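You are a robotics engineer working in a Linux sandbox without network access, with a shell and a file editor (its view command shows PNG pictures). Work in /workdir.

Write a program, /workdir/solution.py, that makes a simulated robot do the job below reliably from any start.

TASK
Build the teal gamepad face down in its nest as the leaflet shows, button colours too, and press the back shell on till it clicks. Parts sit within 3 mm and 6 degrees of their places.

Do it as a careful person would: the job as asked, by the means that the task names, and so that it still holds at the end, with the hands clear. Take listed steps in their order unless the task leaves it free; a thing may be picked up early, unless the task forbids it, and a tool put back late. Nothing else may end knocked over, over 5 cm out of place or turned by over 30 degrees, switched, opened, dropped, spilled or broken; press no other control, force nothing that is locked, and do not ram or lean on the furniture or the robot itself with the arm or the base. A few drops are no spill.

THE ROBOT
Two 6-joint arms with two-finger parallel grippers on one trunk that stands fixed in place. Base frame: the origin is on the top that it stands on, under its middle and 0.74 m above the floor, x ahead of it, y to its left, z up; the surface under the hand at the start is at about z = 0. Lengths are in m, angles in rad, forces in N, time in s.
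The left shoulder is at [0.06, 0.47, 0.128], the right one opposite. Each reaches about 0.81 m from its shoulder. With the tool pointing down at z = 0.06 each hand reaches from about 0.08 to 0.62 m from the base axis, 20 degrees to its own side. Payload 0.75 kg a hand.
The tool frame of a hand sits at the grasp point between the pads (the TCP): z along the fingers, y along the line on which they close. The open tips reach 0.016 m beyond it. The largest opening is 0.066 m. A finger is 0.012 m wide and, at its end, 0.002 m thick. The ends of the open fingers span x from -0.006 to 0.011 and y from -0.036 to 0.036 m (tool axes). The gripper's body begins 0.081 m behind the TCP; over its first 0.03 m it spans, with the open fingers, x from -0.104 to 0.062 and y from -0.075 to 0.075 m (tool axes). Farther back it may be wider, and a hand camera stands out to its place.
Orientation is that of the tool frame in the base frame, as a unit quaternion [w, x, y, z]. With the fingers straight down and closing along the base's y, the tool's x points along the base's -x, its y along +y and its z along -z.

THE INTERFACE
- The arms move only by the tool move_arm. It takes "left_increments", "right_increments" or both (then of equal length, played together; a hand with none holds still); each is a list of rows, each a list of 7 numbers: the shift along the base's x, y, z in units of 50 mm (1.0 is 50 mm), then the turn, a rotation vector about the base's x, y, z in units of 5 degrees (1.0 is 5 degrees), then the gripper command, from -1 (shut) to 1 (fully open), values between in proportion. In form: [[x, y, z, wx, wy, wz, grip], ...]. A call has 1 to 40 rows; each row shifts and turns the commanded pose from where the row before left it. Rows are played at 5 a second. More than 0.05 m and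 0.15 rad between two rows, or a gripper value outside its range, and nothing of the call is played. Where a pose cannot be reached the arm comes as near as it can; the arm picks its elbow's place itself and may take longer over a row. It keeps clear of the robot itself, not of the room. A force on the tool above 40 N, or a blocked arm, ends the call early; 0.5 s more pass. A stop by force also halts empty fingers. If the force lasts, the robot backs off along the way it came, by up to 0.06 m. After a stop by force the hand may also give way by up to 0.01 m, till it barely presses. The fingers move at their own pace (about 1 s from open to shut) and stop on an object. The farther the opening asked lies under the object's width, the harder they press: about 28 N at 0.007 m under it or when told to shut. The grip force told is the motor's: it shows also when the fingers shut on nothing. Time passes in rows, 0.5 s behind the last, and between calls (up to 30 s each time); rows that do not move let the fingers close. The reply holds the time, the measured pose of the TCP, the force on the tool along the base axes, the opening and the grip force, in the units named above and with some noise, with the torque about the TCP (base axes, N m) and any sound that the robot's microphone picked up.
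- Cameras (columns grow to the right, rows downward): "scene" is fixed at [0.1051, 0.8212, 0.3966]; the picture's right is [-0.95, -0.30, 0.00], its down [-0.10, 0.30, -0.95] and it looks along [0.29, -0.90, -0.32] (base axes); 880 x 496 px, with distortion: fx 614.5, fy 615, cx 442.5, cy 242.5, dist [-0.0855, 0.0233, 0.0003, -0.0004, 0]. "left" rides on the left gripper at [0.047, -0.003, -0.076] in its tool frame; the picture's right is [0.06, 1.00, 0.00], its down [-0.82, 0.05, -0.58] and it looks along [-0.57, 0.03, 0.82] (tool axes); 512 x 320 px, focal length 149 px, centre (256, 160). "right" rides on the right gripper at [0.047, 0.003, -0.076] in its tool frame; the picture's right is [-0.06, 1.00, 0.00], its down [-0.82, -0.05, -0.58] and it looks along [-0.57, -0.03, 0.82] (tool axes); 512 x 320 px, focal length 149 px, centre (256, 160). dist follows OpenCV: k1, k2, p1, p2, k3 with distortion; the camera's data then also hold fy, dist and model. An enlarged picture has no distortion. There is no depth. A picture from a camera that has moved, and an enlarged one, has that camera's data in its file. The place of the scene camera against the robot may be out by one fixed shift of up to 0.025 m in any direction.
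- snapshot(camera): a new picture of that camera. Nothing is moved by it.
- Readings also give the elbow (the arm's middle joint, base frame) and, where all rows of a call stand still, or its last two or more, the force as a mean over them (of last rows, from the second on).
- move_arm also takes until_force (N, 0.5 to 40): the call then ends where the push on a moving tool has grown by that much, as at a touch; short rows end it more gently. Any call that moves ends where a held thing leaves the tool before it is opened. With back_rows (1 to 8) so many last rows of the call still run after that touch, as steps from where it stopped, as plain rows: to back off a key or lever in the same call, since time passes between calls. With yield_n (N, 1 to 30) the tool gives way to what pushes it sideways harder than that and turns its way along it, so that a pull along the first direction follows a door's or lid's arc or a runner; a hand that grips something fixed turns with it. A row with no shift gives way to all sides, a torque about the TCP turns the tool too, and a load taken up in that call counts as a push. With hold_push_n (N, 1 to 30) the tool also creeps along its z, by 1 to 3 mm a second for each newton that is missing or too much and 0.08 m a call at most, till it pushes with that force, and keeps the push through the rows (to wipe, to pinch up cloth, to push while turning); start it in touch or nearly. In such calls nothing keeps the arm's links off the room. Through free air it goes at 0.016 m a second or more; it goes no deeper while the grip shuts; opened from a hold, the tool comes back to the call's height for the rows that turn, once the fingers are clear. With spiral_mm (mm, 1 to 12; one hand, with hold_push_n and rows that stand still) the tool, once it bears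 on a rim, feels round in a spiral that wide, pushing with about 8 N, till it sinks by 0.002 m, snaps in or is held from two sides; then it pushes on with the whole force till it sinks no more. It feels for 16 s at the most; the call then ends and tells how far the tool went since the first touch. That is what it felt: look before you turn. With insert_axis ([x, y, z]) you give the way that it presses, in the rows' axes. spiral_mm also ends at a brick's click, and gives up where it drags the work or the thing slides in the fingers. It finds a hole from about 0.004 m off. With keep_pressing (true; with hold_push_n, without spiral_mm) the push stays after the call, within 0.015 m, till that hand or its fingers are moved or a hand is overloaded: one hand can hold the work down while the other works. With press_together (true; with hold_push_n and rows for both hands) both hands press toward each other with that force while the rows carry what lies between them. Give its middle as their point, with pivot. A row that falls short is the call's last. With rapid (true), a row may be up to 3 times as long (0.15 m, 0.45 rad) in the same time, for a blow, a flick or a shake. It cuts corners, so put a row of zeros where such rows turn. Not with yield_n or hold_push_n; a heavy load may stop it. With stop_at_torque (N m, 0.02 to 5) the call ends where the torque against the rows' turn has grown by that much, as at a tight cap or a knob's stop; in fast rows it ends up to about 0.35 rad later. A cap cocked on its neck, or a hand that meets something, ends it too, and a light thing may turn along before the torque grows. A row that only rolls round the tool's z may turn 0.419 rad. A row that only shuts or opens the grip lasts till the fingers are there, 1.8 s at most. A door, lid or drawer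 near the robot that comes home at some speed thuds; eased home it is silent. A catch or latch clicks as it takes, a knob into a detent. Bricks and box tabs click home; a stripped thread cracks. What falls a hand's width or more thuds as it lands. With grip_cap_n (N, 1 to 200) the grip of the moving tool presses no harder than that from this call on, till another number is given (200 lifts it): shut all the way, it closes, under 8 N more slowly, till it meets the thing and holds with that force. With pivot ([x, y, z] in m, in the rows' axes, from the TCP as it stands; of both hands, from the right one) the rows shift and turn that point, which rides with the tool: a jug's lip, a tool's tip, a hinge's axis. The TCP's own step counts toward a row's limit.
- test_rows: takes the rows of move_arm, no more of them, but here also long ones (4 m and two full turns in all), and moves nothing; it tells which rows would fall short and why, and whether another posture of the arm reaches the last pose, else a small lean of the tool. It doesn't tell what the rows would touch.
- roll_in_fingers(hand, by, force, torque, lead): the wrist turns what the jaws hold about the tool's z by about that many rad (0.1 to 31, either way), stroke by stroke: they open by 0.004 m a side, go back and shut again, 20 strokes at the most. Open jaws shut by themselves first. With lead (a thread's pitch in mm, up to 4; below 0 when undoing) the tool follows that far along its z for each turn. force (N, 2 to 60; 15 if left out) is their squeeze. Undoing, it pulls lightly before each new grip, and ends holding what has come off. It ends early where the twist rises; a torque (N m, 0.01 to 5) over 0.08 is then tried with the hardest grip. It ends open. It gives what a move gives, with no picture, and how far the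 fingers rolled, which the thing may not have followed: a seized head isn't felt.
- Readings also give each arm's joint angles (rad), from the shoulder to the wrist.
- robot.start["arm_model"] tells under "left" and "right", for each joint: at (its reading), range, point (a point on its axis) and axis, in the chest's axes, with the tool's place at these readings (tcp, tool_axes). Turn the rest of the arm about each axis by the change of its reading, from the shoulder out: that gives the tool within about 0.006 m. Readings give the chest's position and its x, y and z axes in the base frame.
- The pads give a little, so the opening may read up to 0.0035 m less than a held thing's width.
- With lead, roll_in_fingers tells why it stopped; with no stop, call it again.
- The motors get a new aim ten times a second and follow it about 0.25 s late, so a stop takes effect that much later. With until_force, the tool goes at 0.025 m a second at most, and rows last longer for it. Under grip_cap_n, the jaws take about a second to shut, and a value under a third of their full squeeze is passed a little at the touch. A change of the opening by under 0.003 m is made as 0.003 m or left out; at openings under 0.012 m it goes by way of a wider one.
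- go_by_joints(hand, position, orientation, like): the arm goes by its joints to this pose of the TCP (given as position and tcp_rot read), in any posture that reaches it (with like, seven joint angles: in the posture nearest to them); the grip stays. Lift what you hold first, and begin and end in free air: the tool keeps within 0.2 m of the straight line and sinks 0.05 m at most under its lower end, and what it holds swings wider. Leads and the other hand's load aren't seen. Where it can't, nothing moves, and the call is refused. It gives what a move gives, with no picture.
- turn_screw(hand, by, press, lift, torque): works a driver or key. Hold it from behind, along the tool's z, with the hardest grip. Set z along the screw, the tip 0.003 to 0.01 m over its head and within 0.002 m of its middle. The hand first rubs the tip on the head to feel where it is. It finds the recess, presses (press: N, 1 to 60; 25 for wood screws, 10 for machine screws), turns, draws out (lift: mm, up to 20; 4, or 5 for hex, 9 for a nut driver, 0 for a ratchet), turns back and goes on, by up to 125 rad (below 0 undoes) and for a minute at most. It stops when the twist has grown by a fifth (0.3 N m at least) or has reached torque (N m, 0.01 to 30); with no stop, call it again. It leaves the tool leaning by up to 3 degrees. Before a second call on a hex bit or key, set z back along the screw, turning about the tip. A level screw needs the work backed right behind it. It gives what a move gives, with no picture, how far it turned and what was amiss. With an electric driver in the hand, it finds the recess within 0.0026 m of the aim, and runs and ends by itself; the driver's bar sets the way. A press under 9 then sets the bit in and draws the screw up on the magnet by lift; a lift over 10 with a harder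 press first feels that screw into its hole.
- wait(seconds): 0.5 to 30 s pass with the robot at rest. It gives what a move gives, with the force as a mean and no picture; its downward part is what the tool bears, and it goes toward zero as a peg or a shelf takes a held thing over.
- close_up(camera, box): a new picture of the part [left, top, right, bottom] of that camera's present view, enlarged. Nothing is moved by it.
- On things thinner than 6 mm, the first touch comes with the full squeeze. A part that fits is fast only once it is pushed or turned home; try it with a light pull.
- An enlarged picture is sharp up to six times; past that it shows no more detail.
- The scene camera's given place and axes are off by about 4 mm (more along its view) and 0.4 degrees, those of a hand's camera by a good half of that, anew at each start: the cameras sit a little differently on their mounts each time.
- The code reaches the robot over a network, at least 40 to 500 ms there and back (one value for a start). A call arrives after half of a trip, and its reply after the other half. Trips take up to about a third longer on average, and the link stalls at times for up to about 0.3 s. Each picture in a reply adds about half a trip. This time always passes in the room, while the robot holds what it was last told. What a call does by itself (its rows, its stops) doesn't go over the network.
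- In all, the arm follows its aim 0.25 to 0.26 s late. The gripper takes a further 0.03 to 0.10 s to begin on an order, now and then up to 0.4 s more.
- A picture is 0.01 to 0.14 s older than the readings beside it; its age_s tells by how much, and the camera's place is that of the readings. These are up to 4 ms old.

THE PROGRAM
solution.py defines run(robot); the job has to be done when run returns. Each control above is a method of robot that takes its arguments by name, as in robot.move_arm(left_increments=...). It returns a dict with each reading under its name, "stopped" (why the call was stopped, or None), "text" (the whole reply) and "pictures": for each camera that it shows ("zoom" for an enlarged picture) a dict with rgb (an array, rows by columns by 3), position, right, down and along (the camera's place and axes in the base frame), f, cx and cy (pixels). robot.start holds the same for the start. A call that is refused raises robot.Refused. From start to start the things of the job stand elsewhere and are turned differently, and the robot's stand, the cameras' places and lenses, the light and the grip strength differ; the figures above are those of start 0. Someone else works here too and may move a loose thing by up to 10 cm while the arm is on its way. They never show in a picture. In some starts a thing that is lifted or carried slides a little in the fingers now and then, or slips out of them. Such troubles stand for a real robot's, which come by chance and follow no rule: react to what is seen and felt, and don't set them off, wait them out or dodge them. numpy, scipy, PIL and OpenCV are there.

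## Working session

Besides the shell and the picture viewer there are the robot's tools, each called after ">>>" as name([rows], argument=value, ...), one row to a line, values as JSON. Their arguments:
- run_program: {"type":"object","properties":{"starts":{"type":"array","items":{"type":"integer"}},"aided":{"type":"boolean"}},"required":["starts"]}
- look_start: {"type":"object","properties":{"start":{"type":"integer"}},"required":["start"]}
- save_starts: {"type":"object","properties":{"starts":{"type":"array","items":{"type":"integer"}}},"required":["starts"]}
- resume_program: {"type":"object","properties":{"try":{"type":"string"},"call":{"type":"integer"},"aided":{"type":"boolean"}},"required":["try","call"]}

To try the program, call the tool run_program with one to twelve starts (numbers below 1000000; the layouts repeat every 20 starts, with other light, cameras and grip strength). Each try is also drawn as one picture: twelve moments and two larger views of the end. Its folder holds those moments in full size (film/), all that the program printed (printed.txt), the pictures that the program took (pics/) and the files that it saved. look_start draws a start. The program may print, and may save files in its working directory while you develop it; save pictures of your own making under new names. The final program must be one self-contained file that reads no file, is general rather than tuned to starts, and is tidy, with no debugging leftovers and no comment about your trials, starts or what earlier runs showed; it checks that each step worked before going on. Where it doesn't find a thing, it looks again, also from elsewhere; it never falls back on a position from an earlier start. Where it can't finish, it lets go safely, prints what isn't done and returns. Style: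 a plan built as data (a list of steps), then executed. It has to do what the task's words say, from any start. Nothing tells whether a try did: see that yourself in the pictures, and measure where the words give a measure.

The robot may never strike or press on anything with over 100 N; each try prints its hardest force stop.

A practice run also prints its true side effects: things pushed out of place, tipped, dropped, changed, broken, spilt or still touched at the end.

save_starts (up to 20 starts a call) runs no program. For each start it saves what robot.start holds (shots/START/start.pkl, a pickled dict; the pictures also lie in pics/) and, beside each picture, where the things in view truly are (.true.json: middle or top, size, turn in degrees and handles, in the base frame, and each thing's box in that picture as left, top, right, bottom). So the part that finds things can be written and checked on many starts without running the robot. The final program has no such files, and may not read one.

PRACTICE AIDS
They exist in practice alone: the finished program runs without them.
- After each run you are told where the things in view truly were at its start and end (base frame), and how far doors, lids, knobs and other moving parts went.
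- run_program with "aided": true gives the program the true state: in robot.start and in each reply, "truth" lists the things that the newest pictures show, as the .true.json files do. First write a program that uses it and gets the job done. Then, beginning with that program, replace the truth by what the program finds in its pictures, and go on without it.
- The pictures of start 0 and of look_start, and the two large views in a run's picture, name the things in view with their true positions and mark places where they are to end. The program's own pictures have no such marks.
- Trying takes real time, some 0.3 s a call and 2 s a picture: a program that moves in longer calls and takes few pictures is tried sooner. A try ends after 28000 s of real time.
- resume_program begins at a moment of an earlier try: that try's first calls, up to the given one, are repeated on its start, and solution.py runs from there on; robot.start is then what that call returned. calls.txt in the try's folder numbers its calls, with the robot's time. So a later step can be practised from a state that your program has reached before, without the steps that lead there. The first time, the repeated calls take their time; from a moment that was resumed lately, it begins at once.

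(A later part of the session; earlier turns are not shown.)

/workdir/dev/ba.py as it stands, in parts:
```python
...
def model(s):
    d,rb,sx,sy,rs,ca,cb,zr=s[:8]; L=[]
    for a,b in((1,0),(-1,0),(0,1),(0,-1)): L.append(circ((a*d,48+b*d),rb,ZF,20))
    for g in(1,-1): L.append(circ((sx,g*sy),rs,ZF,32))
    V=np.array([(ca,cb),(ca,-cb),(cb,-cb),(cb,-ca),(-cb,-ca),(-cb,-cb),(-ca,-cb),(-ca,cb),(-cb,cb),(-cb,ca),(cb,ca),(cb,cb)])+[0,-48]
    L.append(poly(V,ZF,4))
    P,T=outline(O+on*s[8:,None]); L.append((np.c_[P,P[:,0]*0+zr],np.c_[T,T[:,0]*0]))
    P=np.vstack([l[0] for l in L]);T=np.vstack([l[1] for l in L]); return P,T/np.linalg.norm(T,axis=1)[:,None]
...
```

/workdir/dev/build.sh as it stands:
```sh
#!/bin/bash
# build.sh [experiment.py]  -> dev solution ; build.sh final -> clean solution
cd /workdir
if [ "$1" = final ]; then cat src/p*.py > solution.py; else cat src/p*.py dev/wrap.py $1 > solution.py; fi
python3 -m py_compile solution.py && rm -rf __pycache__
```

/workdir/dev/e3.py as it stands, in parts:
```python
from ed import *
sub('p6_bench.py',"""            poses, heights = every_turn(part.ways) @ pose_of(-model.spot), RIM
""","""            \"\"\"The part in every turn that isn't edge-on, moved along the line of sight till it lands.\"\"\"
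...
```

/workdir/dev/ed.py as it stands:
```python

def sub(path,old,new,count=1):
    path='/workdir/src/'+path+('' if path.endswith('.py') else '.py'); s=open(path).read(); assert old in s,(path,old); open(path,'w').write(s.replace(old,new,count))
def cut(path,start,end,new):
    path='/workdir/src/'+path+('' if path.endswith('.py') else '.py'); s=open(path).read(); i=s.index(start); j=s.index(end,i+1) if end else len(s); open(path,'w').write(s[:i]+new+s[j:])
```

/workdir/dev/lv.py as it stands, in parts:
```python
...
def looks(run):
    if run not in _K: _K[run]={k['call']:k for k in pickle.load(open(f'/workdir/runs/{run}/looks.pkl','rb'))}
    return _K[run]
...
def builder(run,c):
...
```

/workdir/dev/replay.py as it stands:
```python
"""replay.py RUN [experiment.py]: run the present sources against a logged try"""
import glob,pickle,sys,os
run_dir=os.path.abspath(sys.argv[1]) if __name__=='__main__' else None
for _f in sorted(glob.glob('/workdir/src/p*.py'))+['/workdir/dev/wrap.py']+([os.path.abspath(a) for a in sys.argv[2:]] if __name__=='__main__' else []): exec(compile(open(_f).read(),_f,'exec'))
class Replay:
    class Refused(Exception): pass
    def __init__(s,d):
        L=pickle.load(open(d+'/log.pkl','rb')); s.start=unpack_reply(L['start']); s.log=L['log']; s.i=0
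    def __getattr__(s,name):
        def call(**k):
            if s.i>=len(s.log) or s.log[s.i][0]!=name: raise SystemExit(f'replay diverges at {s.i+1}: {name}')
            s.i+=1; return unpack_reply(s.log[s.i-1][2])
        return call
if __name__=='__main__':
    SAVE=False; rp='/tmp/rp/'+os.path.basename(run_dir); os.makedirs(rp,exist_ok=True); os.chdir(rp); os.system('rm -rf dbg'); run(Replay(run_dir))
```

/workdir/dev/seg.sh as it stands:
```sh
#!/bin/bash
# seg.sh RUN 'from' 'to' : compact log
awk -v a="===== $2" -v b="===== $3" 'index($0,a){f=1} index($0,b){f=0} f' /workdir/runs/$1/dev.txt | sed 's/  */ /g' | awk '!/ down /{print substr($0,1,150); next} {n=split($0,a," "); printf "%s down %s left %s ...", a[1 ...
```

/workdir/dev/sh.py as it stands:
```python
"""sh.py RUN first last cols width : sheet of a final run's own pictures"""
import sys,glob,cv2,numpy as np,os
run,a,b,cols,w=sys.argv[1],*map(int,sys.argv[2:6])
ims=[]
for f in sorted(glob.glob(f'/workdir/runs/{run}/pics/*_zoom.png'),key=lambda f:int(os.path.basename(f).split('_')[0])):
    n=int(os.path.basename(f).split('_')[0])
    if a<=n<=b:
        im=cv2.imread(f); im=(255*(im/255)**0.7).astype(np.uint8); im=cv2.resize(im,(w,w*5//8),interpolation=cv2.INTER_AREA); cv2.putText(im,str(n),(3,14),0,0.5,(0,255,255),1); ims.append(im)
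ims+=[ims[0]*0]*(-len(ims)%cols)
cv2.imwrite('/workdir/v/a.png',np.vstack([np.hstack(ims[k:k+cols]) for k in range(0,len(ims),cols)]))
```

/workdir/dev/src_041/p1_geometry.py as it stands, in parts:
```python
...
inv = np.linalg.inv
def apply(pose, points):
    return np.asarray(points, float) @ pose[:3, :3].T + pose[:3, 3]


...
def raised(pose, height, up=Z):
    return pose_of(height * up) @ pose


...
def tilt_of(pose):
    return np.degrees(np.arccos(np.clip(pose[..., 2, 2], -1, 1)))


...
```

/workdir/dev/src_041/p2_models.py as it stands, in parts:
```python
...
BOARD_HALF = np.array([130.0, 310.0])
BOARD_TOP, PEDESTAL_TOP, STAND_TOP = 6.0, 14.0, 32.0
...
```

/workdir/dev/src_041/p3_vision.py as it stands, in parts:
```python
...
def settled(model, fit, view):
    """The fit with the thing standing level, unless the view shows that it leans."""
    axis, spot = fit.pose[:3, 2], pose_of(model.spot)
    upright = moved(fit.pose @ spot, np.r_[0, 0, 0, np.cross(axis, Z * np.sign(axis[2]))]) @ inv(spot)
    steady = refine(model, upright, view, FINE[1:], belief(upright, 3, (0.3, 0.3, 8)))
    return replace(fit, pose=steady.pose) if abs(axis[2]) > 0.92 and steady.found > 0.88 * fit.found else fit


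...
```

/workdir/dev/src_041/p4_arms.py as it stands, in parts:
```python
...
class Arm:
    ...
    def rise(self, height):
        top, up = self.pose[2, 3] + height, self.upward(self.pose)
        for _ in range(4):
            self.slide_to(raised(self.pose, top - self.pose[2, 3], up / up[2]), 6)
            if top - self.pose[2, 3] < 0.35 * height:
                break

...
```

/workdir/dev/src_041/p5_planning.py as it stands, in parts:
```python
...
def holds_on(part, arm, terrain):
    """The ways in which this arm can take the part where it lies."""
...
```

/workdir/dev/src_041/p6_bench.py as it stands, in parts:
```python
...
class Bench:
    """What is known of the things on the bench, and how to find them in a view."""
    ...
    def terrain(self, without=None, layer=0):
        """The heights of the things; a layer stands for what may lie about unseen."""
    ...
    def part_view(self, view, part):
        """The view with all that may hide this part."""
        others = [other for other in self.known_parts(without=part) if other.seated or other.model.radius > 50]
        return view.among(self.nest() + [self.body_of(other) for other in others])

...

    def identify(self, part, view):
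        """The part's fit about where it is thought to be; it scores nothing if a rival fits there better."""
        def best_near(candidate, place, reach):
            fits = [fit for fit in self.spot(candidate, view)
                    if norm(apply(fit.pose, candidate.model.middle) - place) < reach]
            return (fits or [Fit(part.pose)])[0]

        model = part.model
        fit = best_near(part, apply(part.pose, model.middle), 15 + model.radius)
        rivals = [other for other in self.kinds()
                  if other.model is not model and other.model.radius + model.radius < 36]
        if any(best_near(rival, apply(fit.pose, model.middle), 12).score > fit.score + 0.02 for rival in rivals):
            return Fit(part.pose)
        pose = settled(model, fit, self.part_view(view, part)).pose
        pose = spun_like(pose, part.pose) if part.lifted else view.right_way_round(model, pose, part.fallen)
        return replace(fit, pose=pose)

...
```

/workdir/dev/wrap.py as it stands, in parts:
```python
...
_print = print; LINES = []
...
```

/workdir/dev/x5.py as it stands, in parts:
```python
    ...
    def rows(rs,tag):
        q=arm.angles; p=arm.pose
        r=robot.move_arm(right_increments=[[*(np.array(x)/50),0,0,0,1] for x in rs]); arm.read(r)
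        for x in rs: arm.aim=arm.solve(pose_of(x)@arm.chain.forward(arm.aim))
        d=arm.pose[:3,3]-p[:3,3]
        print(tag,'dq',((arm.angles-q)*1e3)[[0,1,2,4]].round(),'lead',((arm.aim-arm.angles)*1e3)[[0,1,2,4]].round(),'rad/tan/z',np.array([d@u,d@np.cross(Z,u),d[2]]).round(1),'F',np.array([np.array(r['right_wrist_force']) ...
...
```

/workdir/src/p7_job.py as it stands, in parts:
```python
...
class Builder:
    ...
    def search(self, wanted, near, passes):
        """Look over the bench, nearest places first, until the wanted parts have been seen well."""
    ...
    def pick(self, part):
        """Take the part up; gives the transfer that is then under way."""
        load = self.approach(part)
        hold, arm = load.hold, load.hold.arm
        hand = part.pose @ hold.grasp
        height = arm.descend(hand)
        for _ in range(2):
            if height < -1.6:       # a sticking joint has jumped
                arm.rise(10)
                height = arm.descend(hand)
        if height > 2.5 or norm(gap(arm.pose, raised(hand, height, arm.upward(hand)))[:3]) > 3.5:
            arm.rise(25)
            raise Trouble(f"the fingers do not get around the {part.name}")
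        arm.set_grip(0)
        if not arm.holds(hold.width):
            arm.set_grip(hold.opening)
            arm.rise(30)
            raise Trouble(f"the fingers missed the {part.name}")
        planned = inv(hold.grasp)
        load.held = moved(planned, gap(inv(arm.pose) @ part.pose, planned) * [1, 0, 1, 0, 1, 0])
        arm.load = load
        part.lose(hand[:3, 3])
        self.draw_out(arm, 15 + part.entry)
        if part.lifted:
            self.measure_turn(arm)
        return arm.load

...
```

```bash
cd /workdir/dev; cat > e_tmp.py <<'E'
from ed import *
sub('p7_job',"""        for _ in range(2):
            if height < -1.6:""","""        for _ in range(4):
            if height < -1.6:""")
E
python3 e_tmp.py; python3 sh.py 041_start4120 455 560 5 300; ./seg.sh 040_start1076 'green button' cross | grep -v " down \|see_shell" | cut -c1-130
```

```text
[144 298s] ===== green button
[146 306s] located [ 498.6 -289.9 1.6] tilt 82.8 yaw 25.4 s0.80
[146 306s] >>> Trouble: neither hand can take the green button on from where it is.
[148 312s] ===== green button
[150 316s] located [ 498.6 -289.9 2.1] tilt 84.2 yaw 29.5 s0.75
[150 316s] plan right RELAY [195. -39. 6.] c35.1 w14 o26.0 pick az -179 lean 6 put az 91 lean 6 q3 1.54
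[154 331s] approach q0.97 n105 [ 1.3 -0.7 2.4 0.1 -4.1 0.4] 
[161 341s] grip 12.6
[165 351s] measure_load q0.88 n85 [-0.9 -0.3 -0.8 -0. 0.1 1.4] 
[176 364s] located [195.6 -38.1 5.9] tilt 79.3 yaw -67.9 s0.90
[176 364s] plan right final c11.4 w14 o26.0 pick az 91 lean -54 put az -63 lean 25 q3 1.52
[179 375s] approach q0.99 n69 [ 1.3 0.8 -0.3 1.1 -0.6 0.3] 
[186 384s] grip 12.6
[194 402s] measure_load q0.86 n35 [-0.1 -0.1 -0. -0. 0. -0.1] 
[211 422s] measure_load q0.80 n35 [-0. 0. 0. -0. 0. -0.] 
[211 422s] measure_load q0.84 n45 [ 0.5 -0. 0.2 -0.1 2.6 0.3] 
[224 437s] sits_right q0.92 n61 [ 0.3 -0.3 -0. -0.3 -0.6 0.5] across 0.3 along 0.2
```

View /workdir/v/a.png

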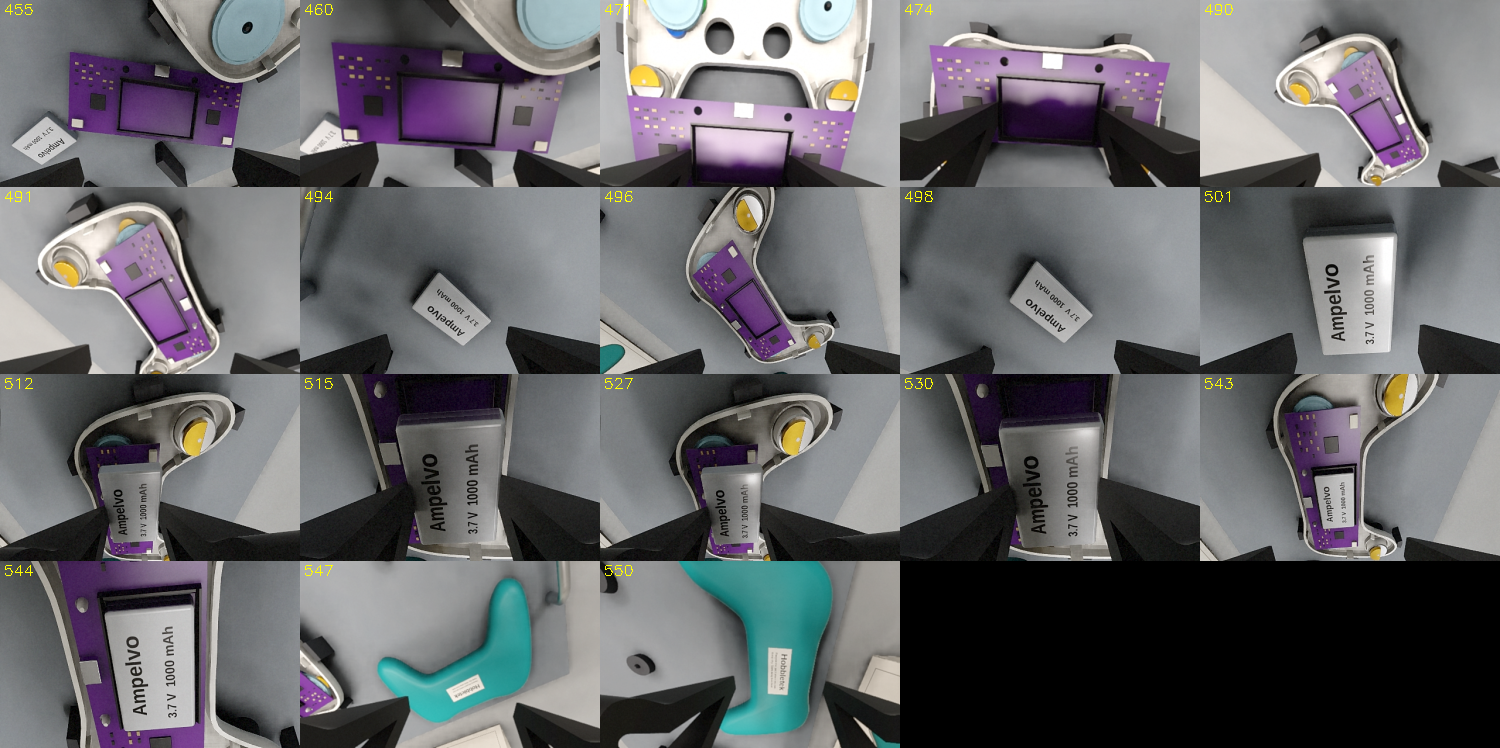

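```bash
cd /workdir/dev; cat > t36.py <<'E'
from lv import *
from replay import _print
import re,collections
runs=[r for r in sorted(os.listdir('/workdir/runs')) if os.path.exists(f'/workdir/runs/{r}/looks.pkl') and int(r[:3])>=21]
B=Bench(); rows=collections.defaultdict(list)
for run in runs:
    step=None; first=False
    for l in open(f'/workdir/runs/{run}/dev.txt'):
        m=re.search(r'===== (.*)',l)
        if m: step=m.group(1).strip()
        if ' located ' in l: first=True
        m=re.search(r'\[ *(\d+) +\d+s\] +approach q([\d.]+) n\d+ +\[(.*?)\]',l)
        if m and first and step in B.parts and float(m.group(2))>0.6:
            first=False; k=looks(run).get(int(m.group(1)))
            if k is None or k['parts'][step][0] is None: continue
            pose=k['parts'][step][0]; pts=apply(pose,B.parts[step].model.points)
            on=(abs(apply(inv(k['shell']),pts)[:,:2])<BOARD_HALF-3).all()
            rows[step.split()[-1]].append((BOARD_TOP*on-pts[:,2].min(),float(m.group(3).split()[2]),run,int(m.group(1))))
for s,r in rows.items():
    a=np.array([x[:2] for x in r]); _print(s,len(a),'sunk pct',np.percentile(a[:,0],[50,90,98,100]).round(1))
    for lo,hi in ((1,2),(2,3),(3,9)):
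        b=a[(a[:,0]>lo)&(a[:,0]<=hi)]
        if len(b): _print('    ',lo,hi,len(b),'mean sunk',b[:,0].mean().round(1),'dz mean',b[:,1].mean().round(1),'sd',b[:,1].std().round(1), 'min',b[:,1].min())
E
python3 t36.py; cat > t37.py <<'E'
from lv import *
from replay import _print
b,v=builder('042_start4120',max(c for c in looks('042_start4120') if c<585))
import re
for run in ['042_start4120']:
    L=[l for l in open(f'/workdir/runs/{run}/dev.txt')]
    i=[k for k,l in enumerate(L) if '===== battery' in l][0]; _print(''.join(L[i:i+4]))
    c=int(re.search(r'\[ *(\d+)',L[i+3]).group(1))
    b,v=builder(run,c); part=b.bench.parts['battery']; p0=part.pose.copy(); t=b.bench.terrain(without=part)
    for z in (6,4,3,2,1.5,1):
        part.pose=p0.copy(); part.pose[2,3]=z; _print(z,sum(len(holds_on(part,a,t)) for a in b.arms))
E
python3 t37.py
```

```text
button 220 sunk pct [-0.6  0.8  1.8  4. ]
     1 2 11 mean sunk 1.5 dz mean 1.6 sd 0.9 min -0.2
     2 3 1 mean sunk 2.7 dz mean 2.0 sd 0.0 min 2.0
     3 9 3 mean sunk 3.8 dz mean 2.5 sd 0.1 min 2.4
cross 100 sunk pct [0.  1.5 2.1 2.5]
     1 2 16 mean sunk 1.4 dz mean 0.2 sd 0.3 min -0.2
     2 3 3 mean sunk 2.3 dz mean -0.4 sd 0.5 min -1.0
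pad 143 sunk pct [-8.8 -0.7  0.2  0.9]
motor 110 sunk pct [-0.3  0.7  1.5  1.7]
     1 2 5 mean sunk 1.5 dz mean 0.4 sd 0.8 min -0.5
board 99 sunk pct [-1.   0.2  1.5  3.8]
     1 2 2 mean sunk 1.3 dz mean 0.8 sd 0.2 min 0.6
     2 3 1 mean sunk 2.9 dz mean 0.3 sd 0.0 min 0.3
     3 9 1 mean sunk 3.8 dz mean 1.9 sd 0.0 min 1.9
battery 65 sunk pct [-0.5  2.5  4.5  4.9]
     1 2 6 mean sunk 1.5 dz mean 1.2 sd 1.2 min -1.1
     2 3 7 mean sunk 2.5 dz mean 1.5 sd 1.0 min 0.5
     3 9 4 mean sunk 4.3 dz mean 1.5 sd 1.7 min -1.2
shell 86 sunk pct [-1.6 -0.1  0.8  0.9]
[581 1185s] ===== battery
[583 1201s] located [ 351.3 -159.7    6. ] tilt 0.0 yaw 1.1 s0.90
[583 1201s] plan right final c1.6 w30 o42.0 pick az 91 lean -15 put az 91 lean -15 q3 0.92
[586 1208s]   approach q0.86 n169 [-0.2  0.  -0.1  0.   0.  -0.1] 

6 75
4 74
3 74
2 74
1.5 74
1 0
```

```bash
cd /workdir/dev; cat > e_tmp.py <<'E'
from ed import *
sub('p6_bench',"""        pose = settled(model, fit, self.part_view(view, part)).pose
""","""        pose = self.surfaced(model, settled(model, fit, self.part_view(view, part)).pose, view)
""")
sub('p6_bench',"""    def identify(self, part, view):""","""    def surfaced(self, model, pose, view):
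        \"\"\"The pose, drawn toward the camera where it would lie deep in the bench or the work board.\"\"\"
        points = apply(pose, model.points)
        on_board = (abs(apply(inv(self.shell), points)[:, :2]) < BOARD_HALF - 3).all()
        back = view.camera[:3, 3] - points.mean(0)
        return raised(pose, max(0, BOARD_TOP * on_board - points[:, 2].min() - 2), back / back[2])

    def identify(self, part, view):""")
E
python3 e_tmp.py; cat > t38.py <<'E'
from lv import *
from replay import _print
np.set_printoptions(precision=1,suppress=True)
for run,c,n in (('040_start1006',413,'battery'),('040_start1076',146,'green button'),('040_start1076',476,'battery'),('042_start4120',583,'battery'),('042_start4120',212,'cross'),('040_start1096',453,'main board'),('040_start1096',525,'main board'),('040_start1076',517,'battery')):
    b,v=builder(run,c); part=b.bench.parts[n]; part.fallen='1096' in run
    f=b.bench.identify(part,v); part.pose=f.pose; t=b.bench.terrain(without=part)
    _print(run,c,n,f.pose[:3,3],round(tilt_of(f.pose)),round(f.score,2),sum(len(holds_on(part,a,t)) for a in b.arms))
E
python3 t38.py; cd ..; awk 'length>120{print FILENAME":"FNR}' src/*.py; diff -r dev/src_041 src; dev/build.sh final
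```

```text
040_start1006 413 battery [ 298.7 -214.2    4. ] 0 0.97 73
040_start1076 146 green button [ 498.5 -289.6    3.7] 83 0.8 5
040_start1076 476 battery [ 353.  -310.8    4. ] 0 0.88 70
042_start4120 583 battery [ 351.3 -159.7    6. ] 0 0.9 75
042_start4120 212 cross [234.1 292.9   6.5] 0 0.85 180
040_start1096 453 main board [375.7 -99.8  45.2] 37 0.81 44
040_start1096 525 main board [202.3 -85.7   7.7] 180 0.88 25
040_start1076 517 battery [348.6 -95.2  38.1] 5 0.91 86
diff -r dev/src_041/p6_bench.py src/p6_bench.py
182a183,189
>     def surfaced(self, model, pose, view):
>         """The pose, drawn toward the camera where it would lie deep in the bench or the work board."""
>         points = apply(pose, model.points)
>         on_board = (abs(apply(inv(self.shell), points)[:, :2]) < BOARD_HALF - 3).all()
>         back = view.camera[:3, 3] - points.mean(0)
>         return raised(pose, max(0, BOARD_TOP * on_board - points[:, 2].min() - 2), back / back[2])
> 
196c203
<         pose = settled(model, fit, self.part_view(view, part)).pose
---
>         pose = self.surfaced(model, settled(model, fit, self.part_view(view, part)).pose, view)
diff -r dev/src_041/p7_job.py src/p7_job.py
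227a228,229
>             if part.ways == 1 and tilt_of(fit.pose) < 45:       # in the hand's shade no glare hides a print
>                 fit.pose = view.right_way_round(model, fit.pose, may_be_flipped=False)
240c242
<         for _ in range(2):
---
>         for _ in range(4):
378a381
>         most_askew = 4.5 if model.radius < 25 else 2.2      # a wide part leans only a little when it rests on a rim
390c393
<                 in_place = across < (3 if shell is None else 1.7) and along < 4 and askew < 4.5
---
>                 in_place = across < (3 if shell is None else 1.7) and along < 4 and askew < most_askew
```

>>> run_program(starts=[20410,21531,22652,23773,24894,25015,26136,27257,28378,29499], aided=false)

```text
start 20410: the program ran to its end; ended at 978 s after 552 calls; force stops 0; side effects: none; picture: runs/043_start20410/film.png
truly, at the start (base frame, m): red pad button middle [0.356, -0.135, 0.013], turned -173.0 degrees; yellow pad button middle [0.429, -0.013, 0.013], turned -35.0 degrees; blue pad button middle [0.405, 0.022, 0.013], turned 149.0 degrees; green pad button middle [0.37, -0.217, 0.013], turned -75.0 degrees; direction cross middle [0.354, 0.29, 0.008], turned 39.0 degrees; contact pad middle [0.305, 0.14, 0.016], turned -90.0 degrees; contact pad middle [0.305, 0.2, 0.016], turned -90.0 degrees; main board middle [0.446, -0.237, 0.022], turned -90.0 degrees; flat battery middle [0.345, -0.265, 0.011], turned -90.0 degrees; upright rumble motor middle [0.385, -0.176, 0.017], turned -102.0 degrees; upright rumble motor middle [0.21, -0.073, 0.013], turned 8.0 degrees; teal back shell middle [0.416, 0.145, 0.015], turned -90.0 degrees; front shell middle [0.328, -0.05, 0.032], turned -90.0 degrees; grey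 work board middle [0.35, -0.05, 0.022], turned -90.0 degrees; blue jack plug middle [0.438, -0.476, 0.006], turned -90.0 degrees; teal gamepad leaflet middle [0.6, -0.007, 0.133], turned -91.0 degrees
truly, at the end (base frame, m): yellow pad button middle [0.354, 0.012, 0.025], turned -100.0 degrees; blue pad button middle [0.341, -0.001, 0.025], turned -169.0 degrees; green pad button middle [0.354, -0.014, 0.025], turned -17.0 degrees; direction cross middle [0.354, -0.097, 0.026], turned 0.0 degrees; contact pad middle [0.354, -0.097, 0.033], turned -169.0 degrees; contact pad middle [0.354, -0.001, 0.033], turned -34.0 degrees; main board middle [0.348, -0.049, 0.026], turned -90.0 degrees; flat battery middle [0.343, -0.049, 0.042], turned -90.0 degrees; upright rumble motor middle [0.303, -0.114, 0.038], turned -91.0 degrees; teal back shell middle [0.331, -0.048, 0.044], turned -90.0 degrees; yellow cloth middle [0.299, 0.501, 0.023], its own corners [[0.298, 0.508, 0.001], [0.269, 0.407, 0.001], [0.282, 0.477, 0.06], [0.32, 0.619, 0.001]], 22% lying open; blue jack plug middle [0.438, -0.476, 0.006], turned -90.0 degrees; blue patch lead middle [0.303, -0.578, 0.002]; yellow patch lead middle [0.328, -0.578, 0.002]; white patch lead middle [0.354, -0.578, 0.002]; yellow jack plug middle [0.466, -0.494, 0.006], turned -90.0 degrees
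The leaflet shows: {'far': 'red', 'left': 'yellow', 'near': 'blue', 'right': 'green'}
The back shell has clicked home.

start 21531: the program ran to its end; ended at 1176 s after 592 calls; force stops 0; side effects: none; picture: runs/043_start21531/film.png
truly, at the start (base frame, m): red pad button middle [0.495, -0.146, 0.007], turned 149.0 degrees; yellow pad button middle [0.339, -0.215, 0.013], turned 143.0 degrees; blue pad button middle [0.396, -0.061, 0.013], turned -23.0 degrees; green pad button middle [0.375, -0.178, 0.013], turned 26.0 degrees; direction cross middle [0.374, 0.319, 0.008], turned 79.0 degrees; contact pad middle [0.305, 0.14, 0.016], turned -90.0 degrees; contact pad middle [0.305, 0.2, 0.016], turned -90.0 degrees; main board middle [0.43, -0.235, 0.022], turned -90.0 degrees; flat battery middle [0.428, -0.129, 0.011], turned -167.0 degrees; upright rumble motor middle [0.489, -0.082, 0.014], turned 111.0 degrees; upright rumble motor middle [0.237, -0.194, 0.017], turned -76.0 degrees; teal back shell middle [0.416, 0.145, 0.015], turned -90.0 degrees; front shell middle [0.328, -0.05, 0.032], turned -90.0 degrees; grey work board middle [0.35, -0.05, 0.022], turned -90.0 degrees; teal gamepad leaflet middle [0.615, -0.05, 0.133], turned -90.0 degrees; blue jack plug middle [0.438, -0.476, 0.006], turned -90.0 degrees
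truly, at the end (base frame, m): yellow pad button middle [0.353, 0.013, 0.025], turned -169.0 degrees; blue pad button middle [0.34, 0.0, 0.025], turned -20.0 degrees; green pad button middle [0.353, -0.014, 0.025], turned 101.0 degrees; direction cross middle [0.353, -0.097, 0.026], turned 0.0 degrees; contact pad middle [0.353, -0.097, 0.033], turned -146.0 degrees; contact pad middle [0.353, -0.001, 0.033], turned -37.0 degrees; main board middle [0.347, -0.049, 0.026], turned -90.0 degrees; flat battery middle [0.342, -0.049, 0.042], turned -90.0 degrees; teal back shell middle [0.33, -0.048, 0.044], turned -90.0 degrees; yellow cloth middle [0.299, 0.502, 0.023], its own corners [[0.297, 0.508, 0.001], [0.269, 0.407, 0.001], [0.282, 0.477, 0.06], [0.32, 0.62, 0.001]], 22% lying open; blue jack plug middle [0.438, -0.476, 0.006], turned -90.0 degrees; blue patch lead middle [0.304, -0.578, 0.002]; yellow patch lead middle [0.329, -0.578, 0.002]; white patch lead middle [0.354, -0.578, 0.002]; yellow jack plug middle [0.466, -0.494, 0.006], turned -90.0 degrees; red patch lead middle [0.381, -0.578, 0.002]
The leaflet shows: {'far': 'red', 'left': 'yellow', 'near': 'blue', 'right': 'green'}
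Trouble: the left motor is no longer where it was.
Trouble: the battery does not sit right.
The back shell has clicked home.

start 22652: the program ran to its end; ended at 913 s after 486 calls; force stops 0; side effects: none; picture: runs/043_start22652/film.png
truly, at the start (base frame, m): red pad button middle [0.393, -0.027, 0.013], turned 6.0 degrees; yellow pad button middle [0.363, -0.15, 0.013], turned -146.0 degrees; green pad button middle [0.491, -0.082, 0.006], turned -74.0 degrees; direction cross middle [0.234, 0.124, 0.014], turned 102.0 degrees; contact pad middle [0.305, 0.14, 0.016], turned -90.0 degrees; contact pad middle [0.305, 0.2, 0.016], turned -90.0 degrees; main board middle [0.43, -0.235, 0.022], turned -90.0 degrees; flat battery middle [0.345, -0.265, 0.011], turned -90.0 degrees; upright rumble motor middle [0.345, -0.185, 0.017], turned -90.0 degrees; upright rumble motor middle [0.247, -0.28, 0.017], turned -128.0 degrees; teal back shell middle [0.416, 0.145, 0.015], turned -90.0 degrees; front shell middle [0.328, -0.05, 0.032], turned -90.0 degrees; grey work board middle [0.35, -0.05, 0.022], turned -90.0 degrees; teal gamepad leaflet middle [0.614, -0.08, 0.133], turned -93.0 degrees; yellow cloth middle [0.299, 0.502, 0.023], its own corners [[0.297, 0.508, 0.001], [0.269, 0.407, 0.001], [0.282, 0.477, 0.06], [0.32, 0.62, 0.001]], 22% lying open; blue jack plug middle [0.438, -0.476, 0.006], turned -90.0 degrees
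truly, at the end (base frame, m): red pad button middle [0.365, -0.001, 0.025], turned -162.0 degrees; yellow pad button middle [0.352, 0.012, 0.025], turned -169.0 degrees; direction cross middle [0.352, -0.097, 0.026], turned 90.0 degrees; contact pad middle [0.352, -0.097, 0.033], turned -165.0 degrees; contact pad middle [0.352, 0.0, 0.033], turned -110.0 degrees; main board middle [0.346, -0.049, 0.026], turned -90.0 degrees; flat battery middle [0.342, -0.049, 0.042], turned -90.0 degrees; upright rumble motor middle [0.301, 0.016, 0.038], turned -89.0 degrees; teal back shell middle [0.33, -0.048, 0.044], turned -90.0 degrees; yellow cloth middle [0.299, 0.502, 0.023], its own corners [[0.297, 0.508, 0.001], [0.269, 0.407, 0.001], [0.282, 0.477, 0.06], [0.32, 0.62, 0.001]], 22% lying open; blue jack plug middle [0.438, -0.476, 0.006], turned -90.0 degrees; blue patch lead middle [0.304, -0.578, 0.002]; yellow patch lead middle [0.329, -0.578, 0.002]; white patch lead middle [0.354, -0.578, 0.002]; yellow jack plug middle [0.466, -0.494, 0.006], turned -90.0 degrees; red patch lead middle [0.381, -0.578, 0.002]
The leaflet shows: {'far': 'red', 'left': 'yellow', 'near': 'blue', 'right': 'green'}
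The back shell has clicked home.

start 23773: the program ran to its end; ended at 1109 s after 583 calls; force stops 0; side effects: none; picture: runs/043_start23773/film.png
truly, at the start (base frame, m): red pad button middle [0.425, -0.034, 0.013], turned 12.0 degrees; yellow pad button middle [0.449, 0.022, 0.006], turned 136.0 degrees; blue pad button middle [0.449, -0.088, 0.006], turned 91.0 degrees; green pad button middle [0.379, -0.048, 0.013], turned 118.0 degrees; direction cross middle [0.185, 0.189, 0.014], turned -19.0 degrees; contact pad middle [0.255, 0.24, 0.016], turned -90.0 degrees; contact pad middle [0.255, 0.3, 0.016], turned -90.0 degrees; main board middle [0.38, -0.135, 0.022], turned -90.0 degrees; flat battery middle [0.295, -0.165, 0.011], turned -90.0 degrees; upright rumble motor middle [0.295, -0.085, 0.017], turned -90.0 degrees; upright rumble motor middle [0.12, 0.029, 0.011], turned -102.0 degrees; teal back shell middle [0.366, 0.245, 0.015], turned -90.0 degrees; front shell middle [0.278, 0.05, 0.032], turned -90.0 degrees; grey work board middle [0.3, 0.05, 0.022], turned -90.0 degrees; teal gamepad leaflet middle [0.567, 0.071, 0.133], turned -89.0 degrees; blue jack plug middle [0.388, -0.376, 0.006], turned -90.0 degrees
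truly, at the end (base frame, m): green pad button middle [0.302, 0.081, 0.025], turned -79.0 degrees; direction cross middle [0.302, -0.001, 0.026], turned -90.0 degrees; contact pad middle [0.302, -0.001, 0.033], turned -33.0 degrees; contact pad middle [0.302, 0.095, 0.033], turned -36.0 degrees; main board middle [0.296, 0.047, 0.026], turned -91.0 degrees; flat battery middle [0.292, 0.047, 0.042], turned -91.0 degrees; upright rumble motor middle [0.251, -0.019, 0.038], turned -88.0 degrees; teal back shell middle [0.28, 0.046, 0.044], turned -90.0 degrees; blue patch lead middle [0.254, -0.478, 0.002]; yellow patch lead middle [0.279, -0.478, 0.002]; white patch lead middle [0.304, -0.478, 0.002]; blue jack plug middle [0.388, -0.376, 0.006], turned -90.0 degrees; red patch lead middle [0.331, -0.478, 0.002]; green patch lead middle [0.358, -0.478, 0.002]; yellow jack plug middle [0.416, -0.394, 0.006], turned -90.0 degrees; white jack plug middle [0.444, -0.412, 0.006], turned -90.0 degrees
The leaflet shows: {'far': 'red', 'left': 'yellow', 'near': 'blue', 'right': 'green'}
Trouble: the left motor has left the fingers.
The back shell has clicked home.

start 24894: the program ran to its end; ended at 1232 s after 638 calls; force stops 0; side effects: none; picture: runs/043_start24894/film.png
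truly, at the start (base frame, m): red pad button middle [0.282, 0.074, 0.013], turned -120.0 degrees; yellow pad button middle [0.366, -0.264, 0.013], turned -162.0 degrees; blue pad button middle [0.426, -0.037, 0.013], turned -79.0 degrees; green pad button middle [0.438, 0.023, 0.007], turned 44.0 degrees; direction cross middle [0.199, 0.172, 0.014], turned -34.0 degrees; contact pad middle [0.255, 0.14, 0.016], turned -90.0 degrees; contact pad middle [0.255, 0.2, 0.016], turned -90.0 degrees; main board middle [0.417, -0.267, 0.022], turned 91.0 degrees; flat battery middle [0.426, -0.13, 0.011], turned 19.0 degrees; upright rumble motor middle [0.319, -0.17, 0.017], turned -5.0 degrees; upright rumble motor middle [0.207, -0.199, 0.017], turned -57.0 degrees; teal back shell middle [0.366, 0.145, 0.015], turned -90.0 degrees; front shell middle [0.278, -0.05, 0.032], turned -90.0 degrees; grey work board middle [0.3, -0.05, 0.022], turned -90.0 degrees; teal gamepad leaflet middle [0.567, -0.038, 0.133], turned -91.0 degrees; yellow cloth middle [0.249, 0.501, 0.023], its own corners [[0.248, 0.508, 0.001], [0.219, 0.407, 0.001], [0.232, 0.477, 0.06], [0.27, 0.619, 0.001]], 22% lying open
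truly, at the end (base frame, m): red pad button middle [0.316, 0.0, 0.025], turned -56.0 degrees; yellow pad button middle [0.303, 0.013, 0.025], turned 180.0 degrees; direction cross middle [0.303, -0.097, 0.026], turned -90.0 degrees; contact pad middle [0.302, -0.096, 0.033], turned -166.0 degrees; contact pad middle [0.303, 0.0, 0.033], turned -33.0 degrees; main board middle [0.297, -0.049, 0.026], turned -90.0 degrees; flat battery middle [0.292, -0.048, 0.042], turned -90.0 degrees; upright rumble motor middle [0.252, 0.017, 0.038], turned -90.0 degrees; teal back shell middle [0.281, -0.048, 0.044], turned -90.0 degrees; yellow cloth middle [0.249, 0.501, 0.023], its own corners [[0.248, 0.508, 0.001], [0.219, 0.407, 0.001], [0.232, 0.477, 0.06], [0.27, 0.619, 0.001]], 22% lying open; blue jack plug middle [0.388, -0.476, 0.006], turned -90.0 degrees; yellow jack plug middle [0.416, -0.494, 0.006], turned -90.0 degrees; blue patch lead middle [0.253, -0.578, 0.002]; yellow patch lead middle [0.278, -0.578, 0.002]; white patch lead middle [0.304, -0.578, 0.002]; red patch lead middle [0.331, -0.578, 0.002]
The leaflet shows: {'far': 'red', 'left': 'yellow', 'near': 'blue', 'right': 'green'}
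Trouble: the cross does not go into its place.
Trouble: the right arm was stopped in row 14 (right hand): the held thing left the tool.
Trouble: neither hand can take the cross on from where it is.
Trouble: neither hand can take the cross on from where it is.
Trouble: the right arm was stopped in row 16 (right hand): the held thing left the tool.
The back shell has clicked home.

start 25015: the program ran to its end; ended at 982 s after 526 calls; force stops 0; side effects: none; picture: runs/043_start25015/film.png
truly, at the start (base frame, m): red pad button middle [0.445, -0.063, 0.007], turned 9.0 degrees; yellow pad button middle [0.445, 0.049, 0.007], turned -8.0 degrees; blue pad button middle [0.416, -0.192, 0.013], turned 56.0 degrees; green pad button middle [0.423, -0.019, 0.013], turned 36.0 degrees; direction cross middle [0.228, 0.04, 0.014], turned -180.0 degrees; contact pad middle [0.255, 0.09, 0.016], turned -90.0 degrees; contact pad middle [0.255, 0.15, 0.016], turned -90.0 degrees; main board middle [0.38, -0.285, 0.022], turned -90.0 degrees; flat battery middle [0.295, -0.287, 0.011], turned 170.0 degrees; upright rumble motor middle [0.45, -0.127, 0.011], turned 89.0 degrees; upright rumble motor middle [0.234, -0.262, 0.017], turned -139.0 degrees; teal back shell middle [0.366, 0.095, 0.015], turned -90.0 degrees; front shell middle [0.278, -0.1, 0.032], turned -90.0 degrees; grey work board middle [0.3, -0.1, 0.022], turned -90.0 degrees; teal gamepad leaflet middle [0.565, -0.1, 0.133], turned -90.0 degrees; blue jack plug middle [0.388, -0.526, 0.006], turned -90.0 degrees
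truly, at the end (base frame, m): yellow pad button middle [0.302, -0.038, 0.025], turned -116.0 degrees; blue pad button middle [0.289, -0.051, 0.025], turned 9.0 degrees; direction cross middle [0.302, -0.147, 0.026], turned 90.0 degrees; contact pad middle [0.302, -0.148, 0.033], turned -166.0 degrees; contact pad middle [0.302, -0.051, 0.033], turned -36.0 degrees; main board middle [0.296, -0.099, 0.026], turned -90.0 degrees; flat battery middle [0.292, -0.099, 0.042], turned -90.0 degrees; teal back shell middle [0.28, -0.099, 0.044], turned -90.0 degrees; yellow cloth middle [0.249, 0.452, 0.023], its own corners [[0.247, 0.458, 0.001], [0.219, 0.357, 0.001], [0.232, 0.427, 0.06], [0.27, 0.57, 0.001]], 22% lying open; blue jack plug middle [0.388, -0.526, 0.006], turned -90.0 degrees; yellow jack plug middle [0.416, -0.544, 0.006], turned -90.0 degrees; front shell middle [0.28, -0.099, 0.032], turned -90.0 degrees; blue patch lead middle [0.254, -0.628, 0.002]; yellow patch lead middle [0.279, -0.628, 0.002]; white patch lead middle [0.304, -0.628, 0.002]; white jack plug middle [0.445, -0.562, 0.006], turned -90.0 degrees
The leaflet shows: {'far': 'red', 'left': 'yellow', 'near': 'blue', 'right': 'green'}
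The back shell has clicked home.

start 26136: the program ran to its end; ended at 1070 s after 567 calls; force stops 0; side effects: none; picture: runs/043_start26136/film.png
truly, at the start (base frame, m): red pad button middle [0.384, -0.284, 0.013], turned 102.0 degrees; yellow pad button middle [0.454, -0.033, 0.013], turned 97.0 degrees; blue pad button middle [0.383, -0.318, 0.013], turned -88.0 degrees; green pad button middle [0.498, -0.297, 0.006], turned -96.0 degrees; direction cross middle [0.233, 0.001, 0.014], turned -40.0 degrees; contact pad middle [0.305, 0.09, 0.016], turned -90.0 degrees; contact pad middle [0.305, 0.15, 0.016], turned -90.0 degrees; main board middle [0.43, -0.285, 0.022], turned -90.0 degrees; flat battery middle [0.345, -0.315, 0.011], turned -90.0 degrees; upright rumble motor middle [0.453, -0.104, 0.017], turned -34.0 degrees; upright rumble motor middle [0.233, -0.204, 0.017], turned 126.0 degrees; teal back shell middle [0.416, 0.095, 0.015], turned -90.0 degrees; front shell middle [0.328, -0.1, 0.032], turned -90.0 degrees; grey work board middle [0.35, -0.1, 0.022], turned -90.0 degrees; teal gamepad leaflet middle [0.618, -0.069, 0.133], turned -91.0 degrees; blue jack plug middle [0.438, -0.526, 0.006], turned -90.0 degrees
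truly, at the end (base frame, m): red pad button middle [0.366, -0.05, 0.025], turned 79.0 degrees; yellow pad button middle [0.353, -0.037, 0.025], turned 146.0 degrees; blue pad button middle [0.34, -0.05, 0.025], turned -48.0 degrees; direction cross middle [0.353, -0.146, 0.026], turned -90.0 degrees; contact pad middle [0.353, -0.147, 0.033], turned 96.0 degrees; contact pad middle [0.354, -0.05, 0.033], turned -116.0 degrees; main board middle [0.348, -0.098, 0.026], turned -89.0 degrees; flat battery middle [0.343, -0.099, 0.042], turned -89.0 degrees; teal back shell middle [0.331, -0.098, 0.044], turned -90.0 degrees; yellow cloth middle [0.299, 0.451, 0.023], its own corners [[0.298, 0.458, 0.001], [0.269, 0.357, 0.001], [0.282, 0.427, 0.06], [0.32, 0.569, 0.001]], 22% lying open; blue jack plug middle [0.438, -0.526, 0.006], turned -90.0 degrees; blue patch lead middle [0.303, -0.628, 0.002]; yellow patch lead middle [0.328, -0.628, 0.002]; front shell middle [0.331, -0.098, 0.032], turned -90.0 degrees; yellow jack plug middle [0.466, -0.544, 0.006], turned -90.0 degrees; white patch lead middle [0.354, -0.628, 0.002]
The leaflet shows: {'far': 'red', 'left': 'yellow', 'near': 'blue', 'right': 'green'}
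The back shell has clicked home.

start 27257: the program ran to its end; ended at 1025 s after 548 calls; force stops 0; side effects: none; picture: runs/043_start27257/film.png
truly, at the start (base frame, m): red pad button middle [0.495, 0.023, 0.007], turned -41.0 degrees; yellow pad button middle [0.383, -0.173, 0.013], turned 50.0 degrees; blue pad button middle [0.49, -0.045, 0.007], turned -126.0 degrees; green pad button middle [0.413, -0.061, 0.013], turned 102.0 degrees; direction cross middle [0.252, 0.13, 0.014], turned 0.0 degrees; contact pad middle [0.305, 0.09, 0.016], turned -90.0 degrees; contact pad middle [0.305, 0.15, 0.016], turned -90.0 degrees; main board middle [0.43, -0.285, 0.022], turned -90.0 degrees; flat battery middle [0.347, -0.243, 0.011], turned -96.0 degrees; upright rumble motor middle [0.49, -0.296, 0.013], turned 135.0 degrees; upright rumble motor middle [0.325, -0.341, 0.017], turned 35.0 degrees; teal back shell middle [0.416, 0.095, 0.015], turned -90.0 degrees; front shell middle [0.328, -0.1, 0.032], turned -90.0 degrees; grey work board middle [0.35, -0.1, 0.022], turned -90.0 degrees; teal gamepad leaflet middle [0.615, -0.1, 0.133], turned -90.0 degrees; blue jack plug middle [0.438, -0.526, 0.006], turned -90.0 degrees
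truly, at the end (base frame, m): red pad button middle [0.367, -0.05, 0.025], turned -11.0 degrees; yellow pad button middle [0.354, -0.037, 0.025], turned -11.0 degrees; green pad button middle [0.354, -0.064, 0.025], turned -170.0 degrees; direction cross middle [0.354, -0.147, 0.026], turned -90.0 degrees; contact pad middle [0.353, -0.147, 0.033], turned -145.0 degrees; contact pad middle [0.354, -0.051, 0.033], turned -35.0 degrees; main board middle [0.348, -0.099, 0.026], turned -90.0 degrees; flat battery middle [0.343, -0.099, 0.042], turned -90.0 degrees; upright rumble motor middle [0.303, -0.034, 0.038], turned -91.0 degrees; teal back shell middle [0.332, -0.098, 0.044], turned -90.0 degrees; yellow cloth middle [0.299, 0.451, 0.023], its own corners [[0.298, 0.458, 0.001], [0.269, 0.357, 0.001], [0.282, 0.427, 0.06], [0.32, 0.569, 0.001]], 22% lying open; blue jack plug middle [0.438, -0.526, 0.006], turned -90.0 degrees; blue patch lead middle [0.303, -0.628, 0.002]; front shell middle [0.332, -0.098, 0.032], turned -90.0 degrees; yellow jack plug middle [0.466, -0.544, 0.006], turned -90.0 degrees; yellow patch lead middle [0.328, -0.628, 0.002]
The leaflet shows: {'far': 'red', 'left': 'yellow', 'near': 'blue', 'right': 'green'}
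The back shell has clicked home.

start 28378: the program ran to its end; ended at 977 s after 476 calls; force stops 0; side effects: none; picture: runs/043_start28378/film.png
truly, at the start (base frame, m): red pad button middle [0.491, -0.119, 0.007], turned -10.0 degrees; yellow pad button middle [0.432, -0.068, 0.013], turned -150.0 degrees; blue pad button middle [0.478, -0.157, 0.013], turned -131.0 degrees; green pad button middle [0.38, -0.13, 0.013], turned -6.0 degrees; direction cross middle [0.247, 0.133, 0.014], turned 42.0 degrees; contact pad middle [0.305, 0.14, 0.016], turned -90.0 degrees; contact pad middle [0.305, 0.2, 0.016], turned -90.0 degrees; main board middle [0.43, -0.235, 0.022], turned -90.0 degrees; flat battery middle [0.345, -0.265, 0.011], turned -90.0 degrees; upright rumble motor middle [0.345, -0.185, 0.017], turned -90.0 degrees; upright rumble motor middle [0.254, -0.165, 0.017], turned 35.0 degrees; teal back shell middle [0.416, 0.145, 0.015], turned -90.0 degrees; front shell middle [0.328, -0.05, 0.032], turned -90.0 degrees; grey work board middle [0.35, -0.05, 0.022], turned -90.0 degrees; teal gamepad leaflet middle [0.621, -0.101, 0.133], turned -91.0 degrees; blue jack plug middle [0.438, -0.476, 0.006], turned -90.0 degrees
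truly, at the end (base frame, m): green pad button middle [0.352, -0.014, 0.025], turned -34.0 degrees; direction cross middle [0.352, -0.097, 0.026], turned 0.0 degrees; contact pad middle [0.353, -0.097, 0.033], turned -165.0 degrees; contact pad middle [0.352, -0.001, 0.033], turned -28.0 degrees; main board middle [0.346, -0.049, 0.026], turned -90.0 degrees; flat battery middle [0.341, -0.05, 0.042], turned -90.0 degrees; upright rumble motor middle [0.301, -0.114, 0.038], turned -91.0 degrees; upright rumble motor middle [0.301, 0.016, 0.038], turned -90.0 degrees; teal back shell middle [0.33, -0.049, 0.044], turned -90.0 degrees; yellow cloth middle [0.299, 0.502, 0.023], its own corners [[0.297, 0.508, 0.001], [0.269, 0.407, 0.001], [0.282, 0.477, 0.06], [0.32, 0.62, 0.001]], 22% lying open; blue jack plug middle [0.438, -0.476, 0.006], turned -90.0 degrees; blue patch lead middle [0.304, -0.578, 0.002]; yellow patch lead middle [0.329, -0.578, 0.002]; white patch lead middle [0.354, -0.578, 0.002]; yellow jack plug middle [0.466, -0.494, 0.006], turned -90.0 degrees; red patch lead middle [0.381, -0.578, 0.002]
The leaflet shows: {'far': 'red', 'left': 'yellow', 'near': 'blue', 'right': 'green'}
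The back shell has clicked home.

start 29499: the program ran to its end; ended at 931 s after 541 calls; force stops 0; side effects: none; picture: runs/043_start29499/film.png
truly, at the start (base frame, m): yellow pad button middle [0.36, -0.065, 0.013], turned -37.0 degrees; blue pad button middle [0.325, -0.24, 0.013], turned 125.0 degrees; green pad button middle [0.287, -0.002, 0.013], turned -172.0 degrees; direction cross middle [0.227, 0.199, 0.014], turned 21.0 degrees; contact pad middle [0.255, 0.09, 0.016], turned -90.0 degrees; contact pad middle [0.255, 0.15, 0.016], turned -90.0 degrees; main board middle [0.38, -0.285, 0.022], turned -90.0 degrees; flat battery middle [0.295, -0.315, 0.011], turned -90.0 degrees; upright rumble motor middle [0.427, -0.099, 0.017], turned -74.0 degrees; upright rumble motor middle [0.179, -0.225, 0.017], turned 118.0 degrees; teal back shell middle [0.366, 0.095, 0.015], turned -90.0 degrees; front shell middle [0.278, -0.1, 0.032], turned -90.0 degrees; grey work board middle [0.3, -0.1, 0.022], turned -90.0 degrees; teal gamepad leaflet middle [0.563, -0.119, 0.133], turned -90.0 degrees
truly, at the end (base frame, m): yellow pad button middle [0.303, -0.038, 0.025], turned -140.0 degrees; blue pad button middle [0.29, -0.051, 0.025], turned 116.0 degrees; green pad button middle [0.302, -0.064, 0.025], turned -146.0 degrees; direction cross middle [0.302, -0.147, 0.026], turned -90.0 degrees; contact pad middle [0.303, -0.147, 0.033], turned -165.0 degrees; contact pad middle [0.302, -0.051, 0.033], turned -106.0 degrees; main board middle [0.297, -0.099, 0.026], turned -90.0 degrees; flat battery middle [0.292, -0.099, 0.042], turned -90.0 degrees; upright rumble motor middle [0.251, -0.164, 0.038], turned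 -90.0 degrees; teal back shell middle [0.28, -0.099, 0.044], turned -90.0 degrees; yellow cloth middle [0.249, 0.451, 0.023], its own corners [[0.248, 0.458, 0.001], [0.219, 0.357, 0.001], [0.232, 0.427, 0.06], [0.27, 0.569, 0.001]], 22% lying open; blue jack plug middle [0.388, -0.526, 0.006], turned -90.0 degrees; yellow jack plug middle [0.416, -0.544, 0.006], turned -90.0 degrees; front shell middle [0.28, -0.099, 0.032], turned -90.0 degrees; blue patch lead middle [0.253, -0.628, 0.002]; yellow patch lead middle [0.278, -0.628, 0.002]
The leaflet shows: {'far': 'red', 'left': 'yellow', 'near': 'blue', 'right': 'green'}
The back shell has clicked home.
```

```bash
cd /workdir/dev; python3 sh.py 043_start24894 200 500 9 170
```

```text
(no output)
```

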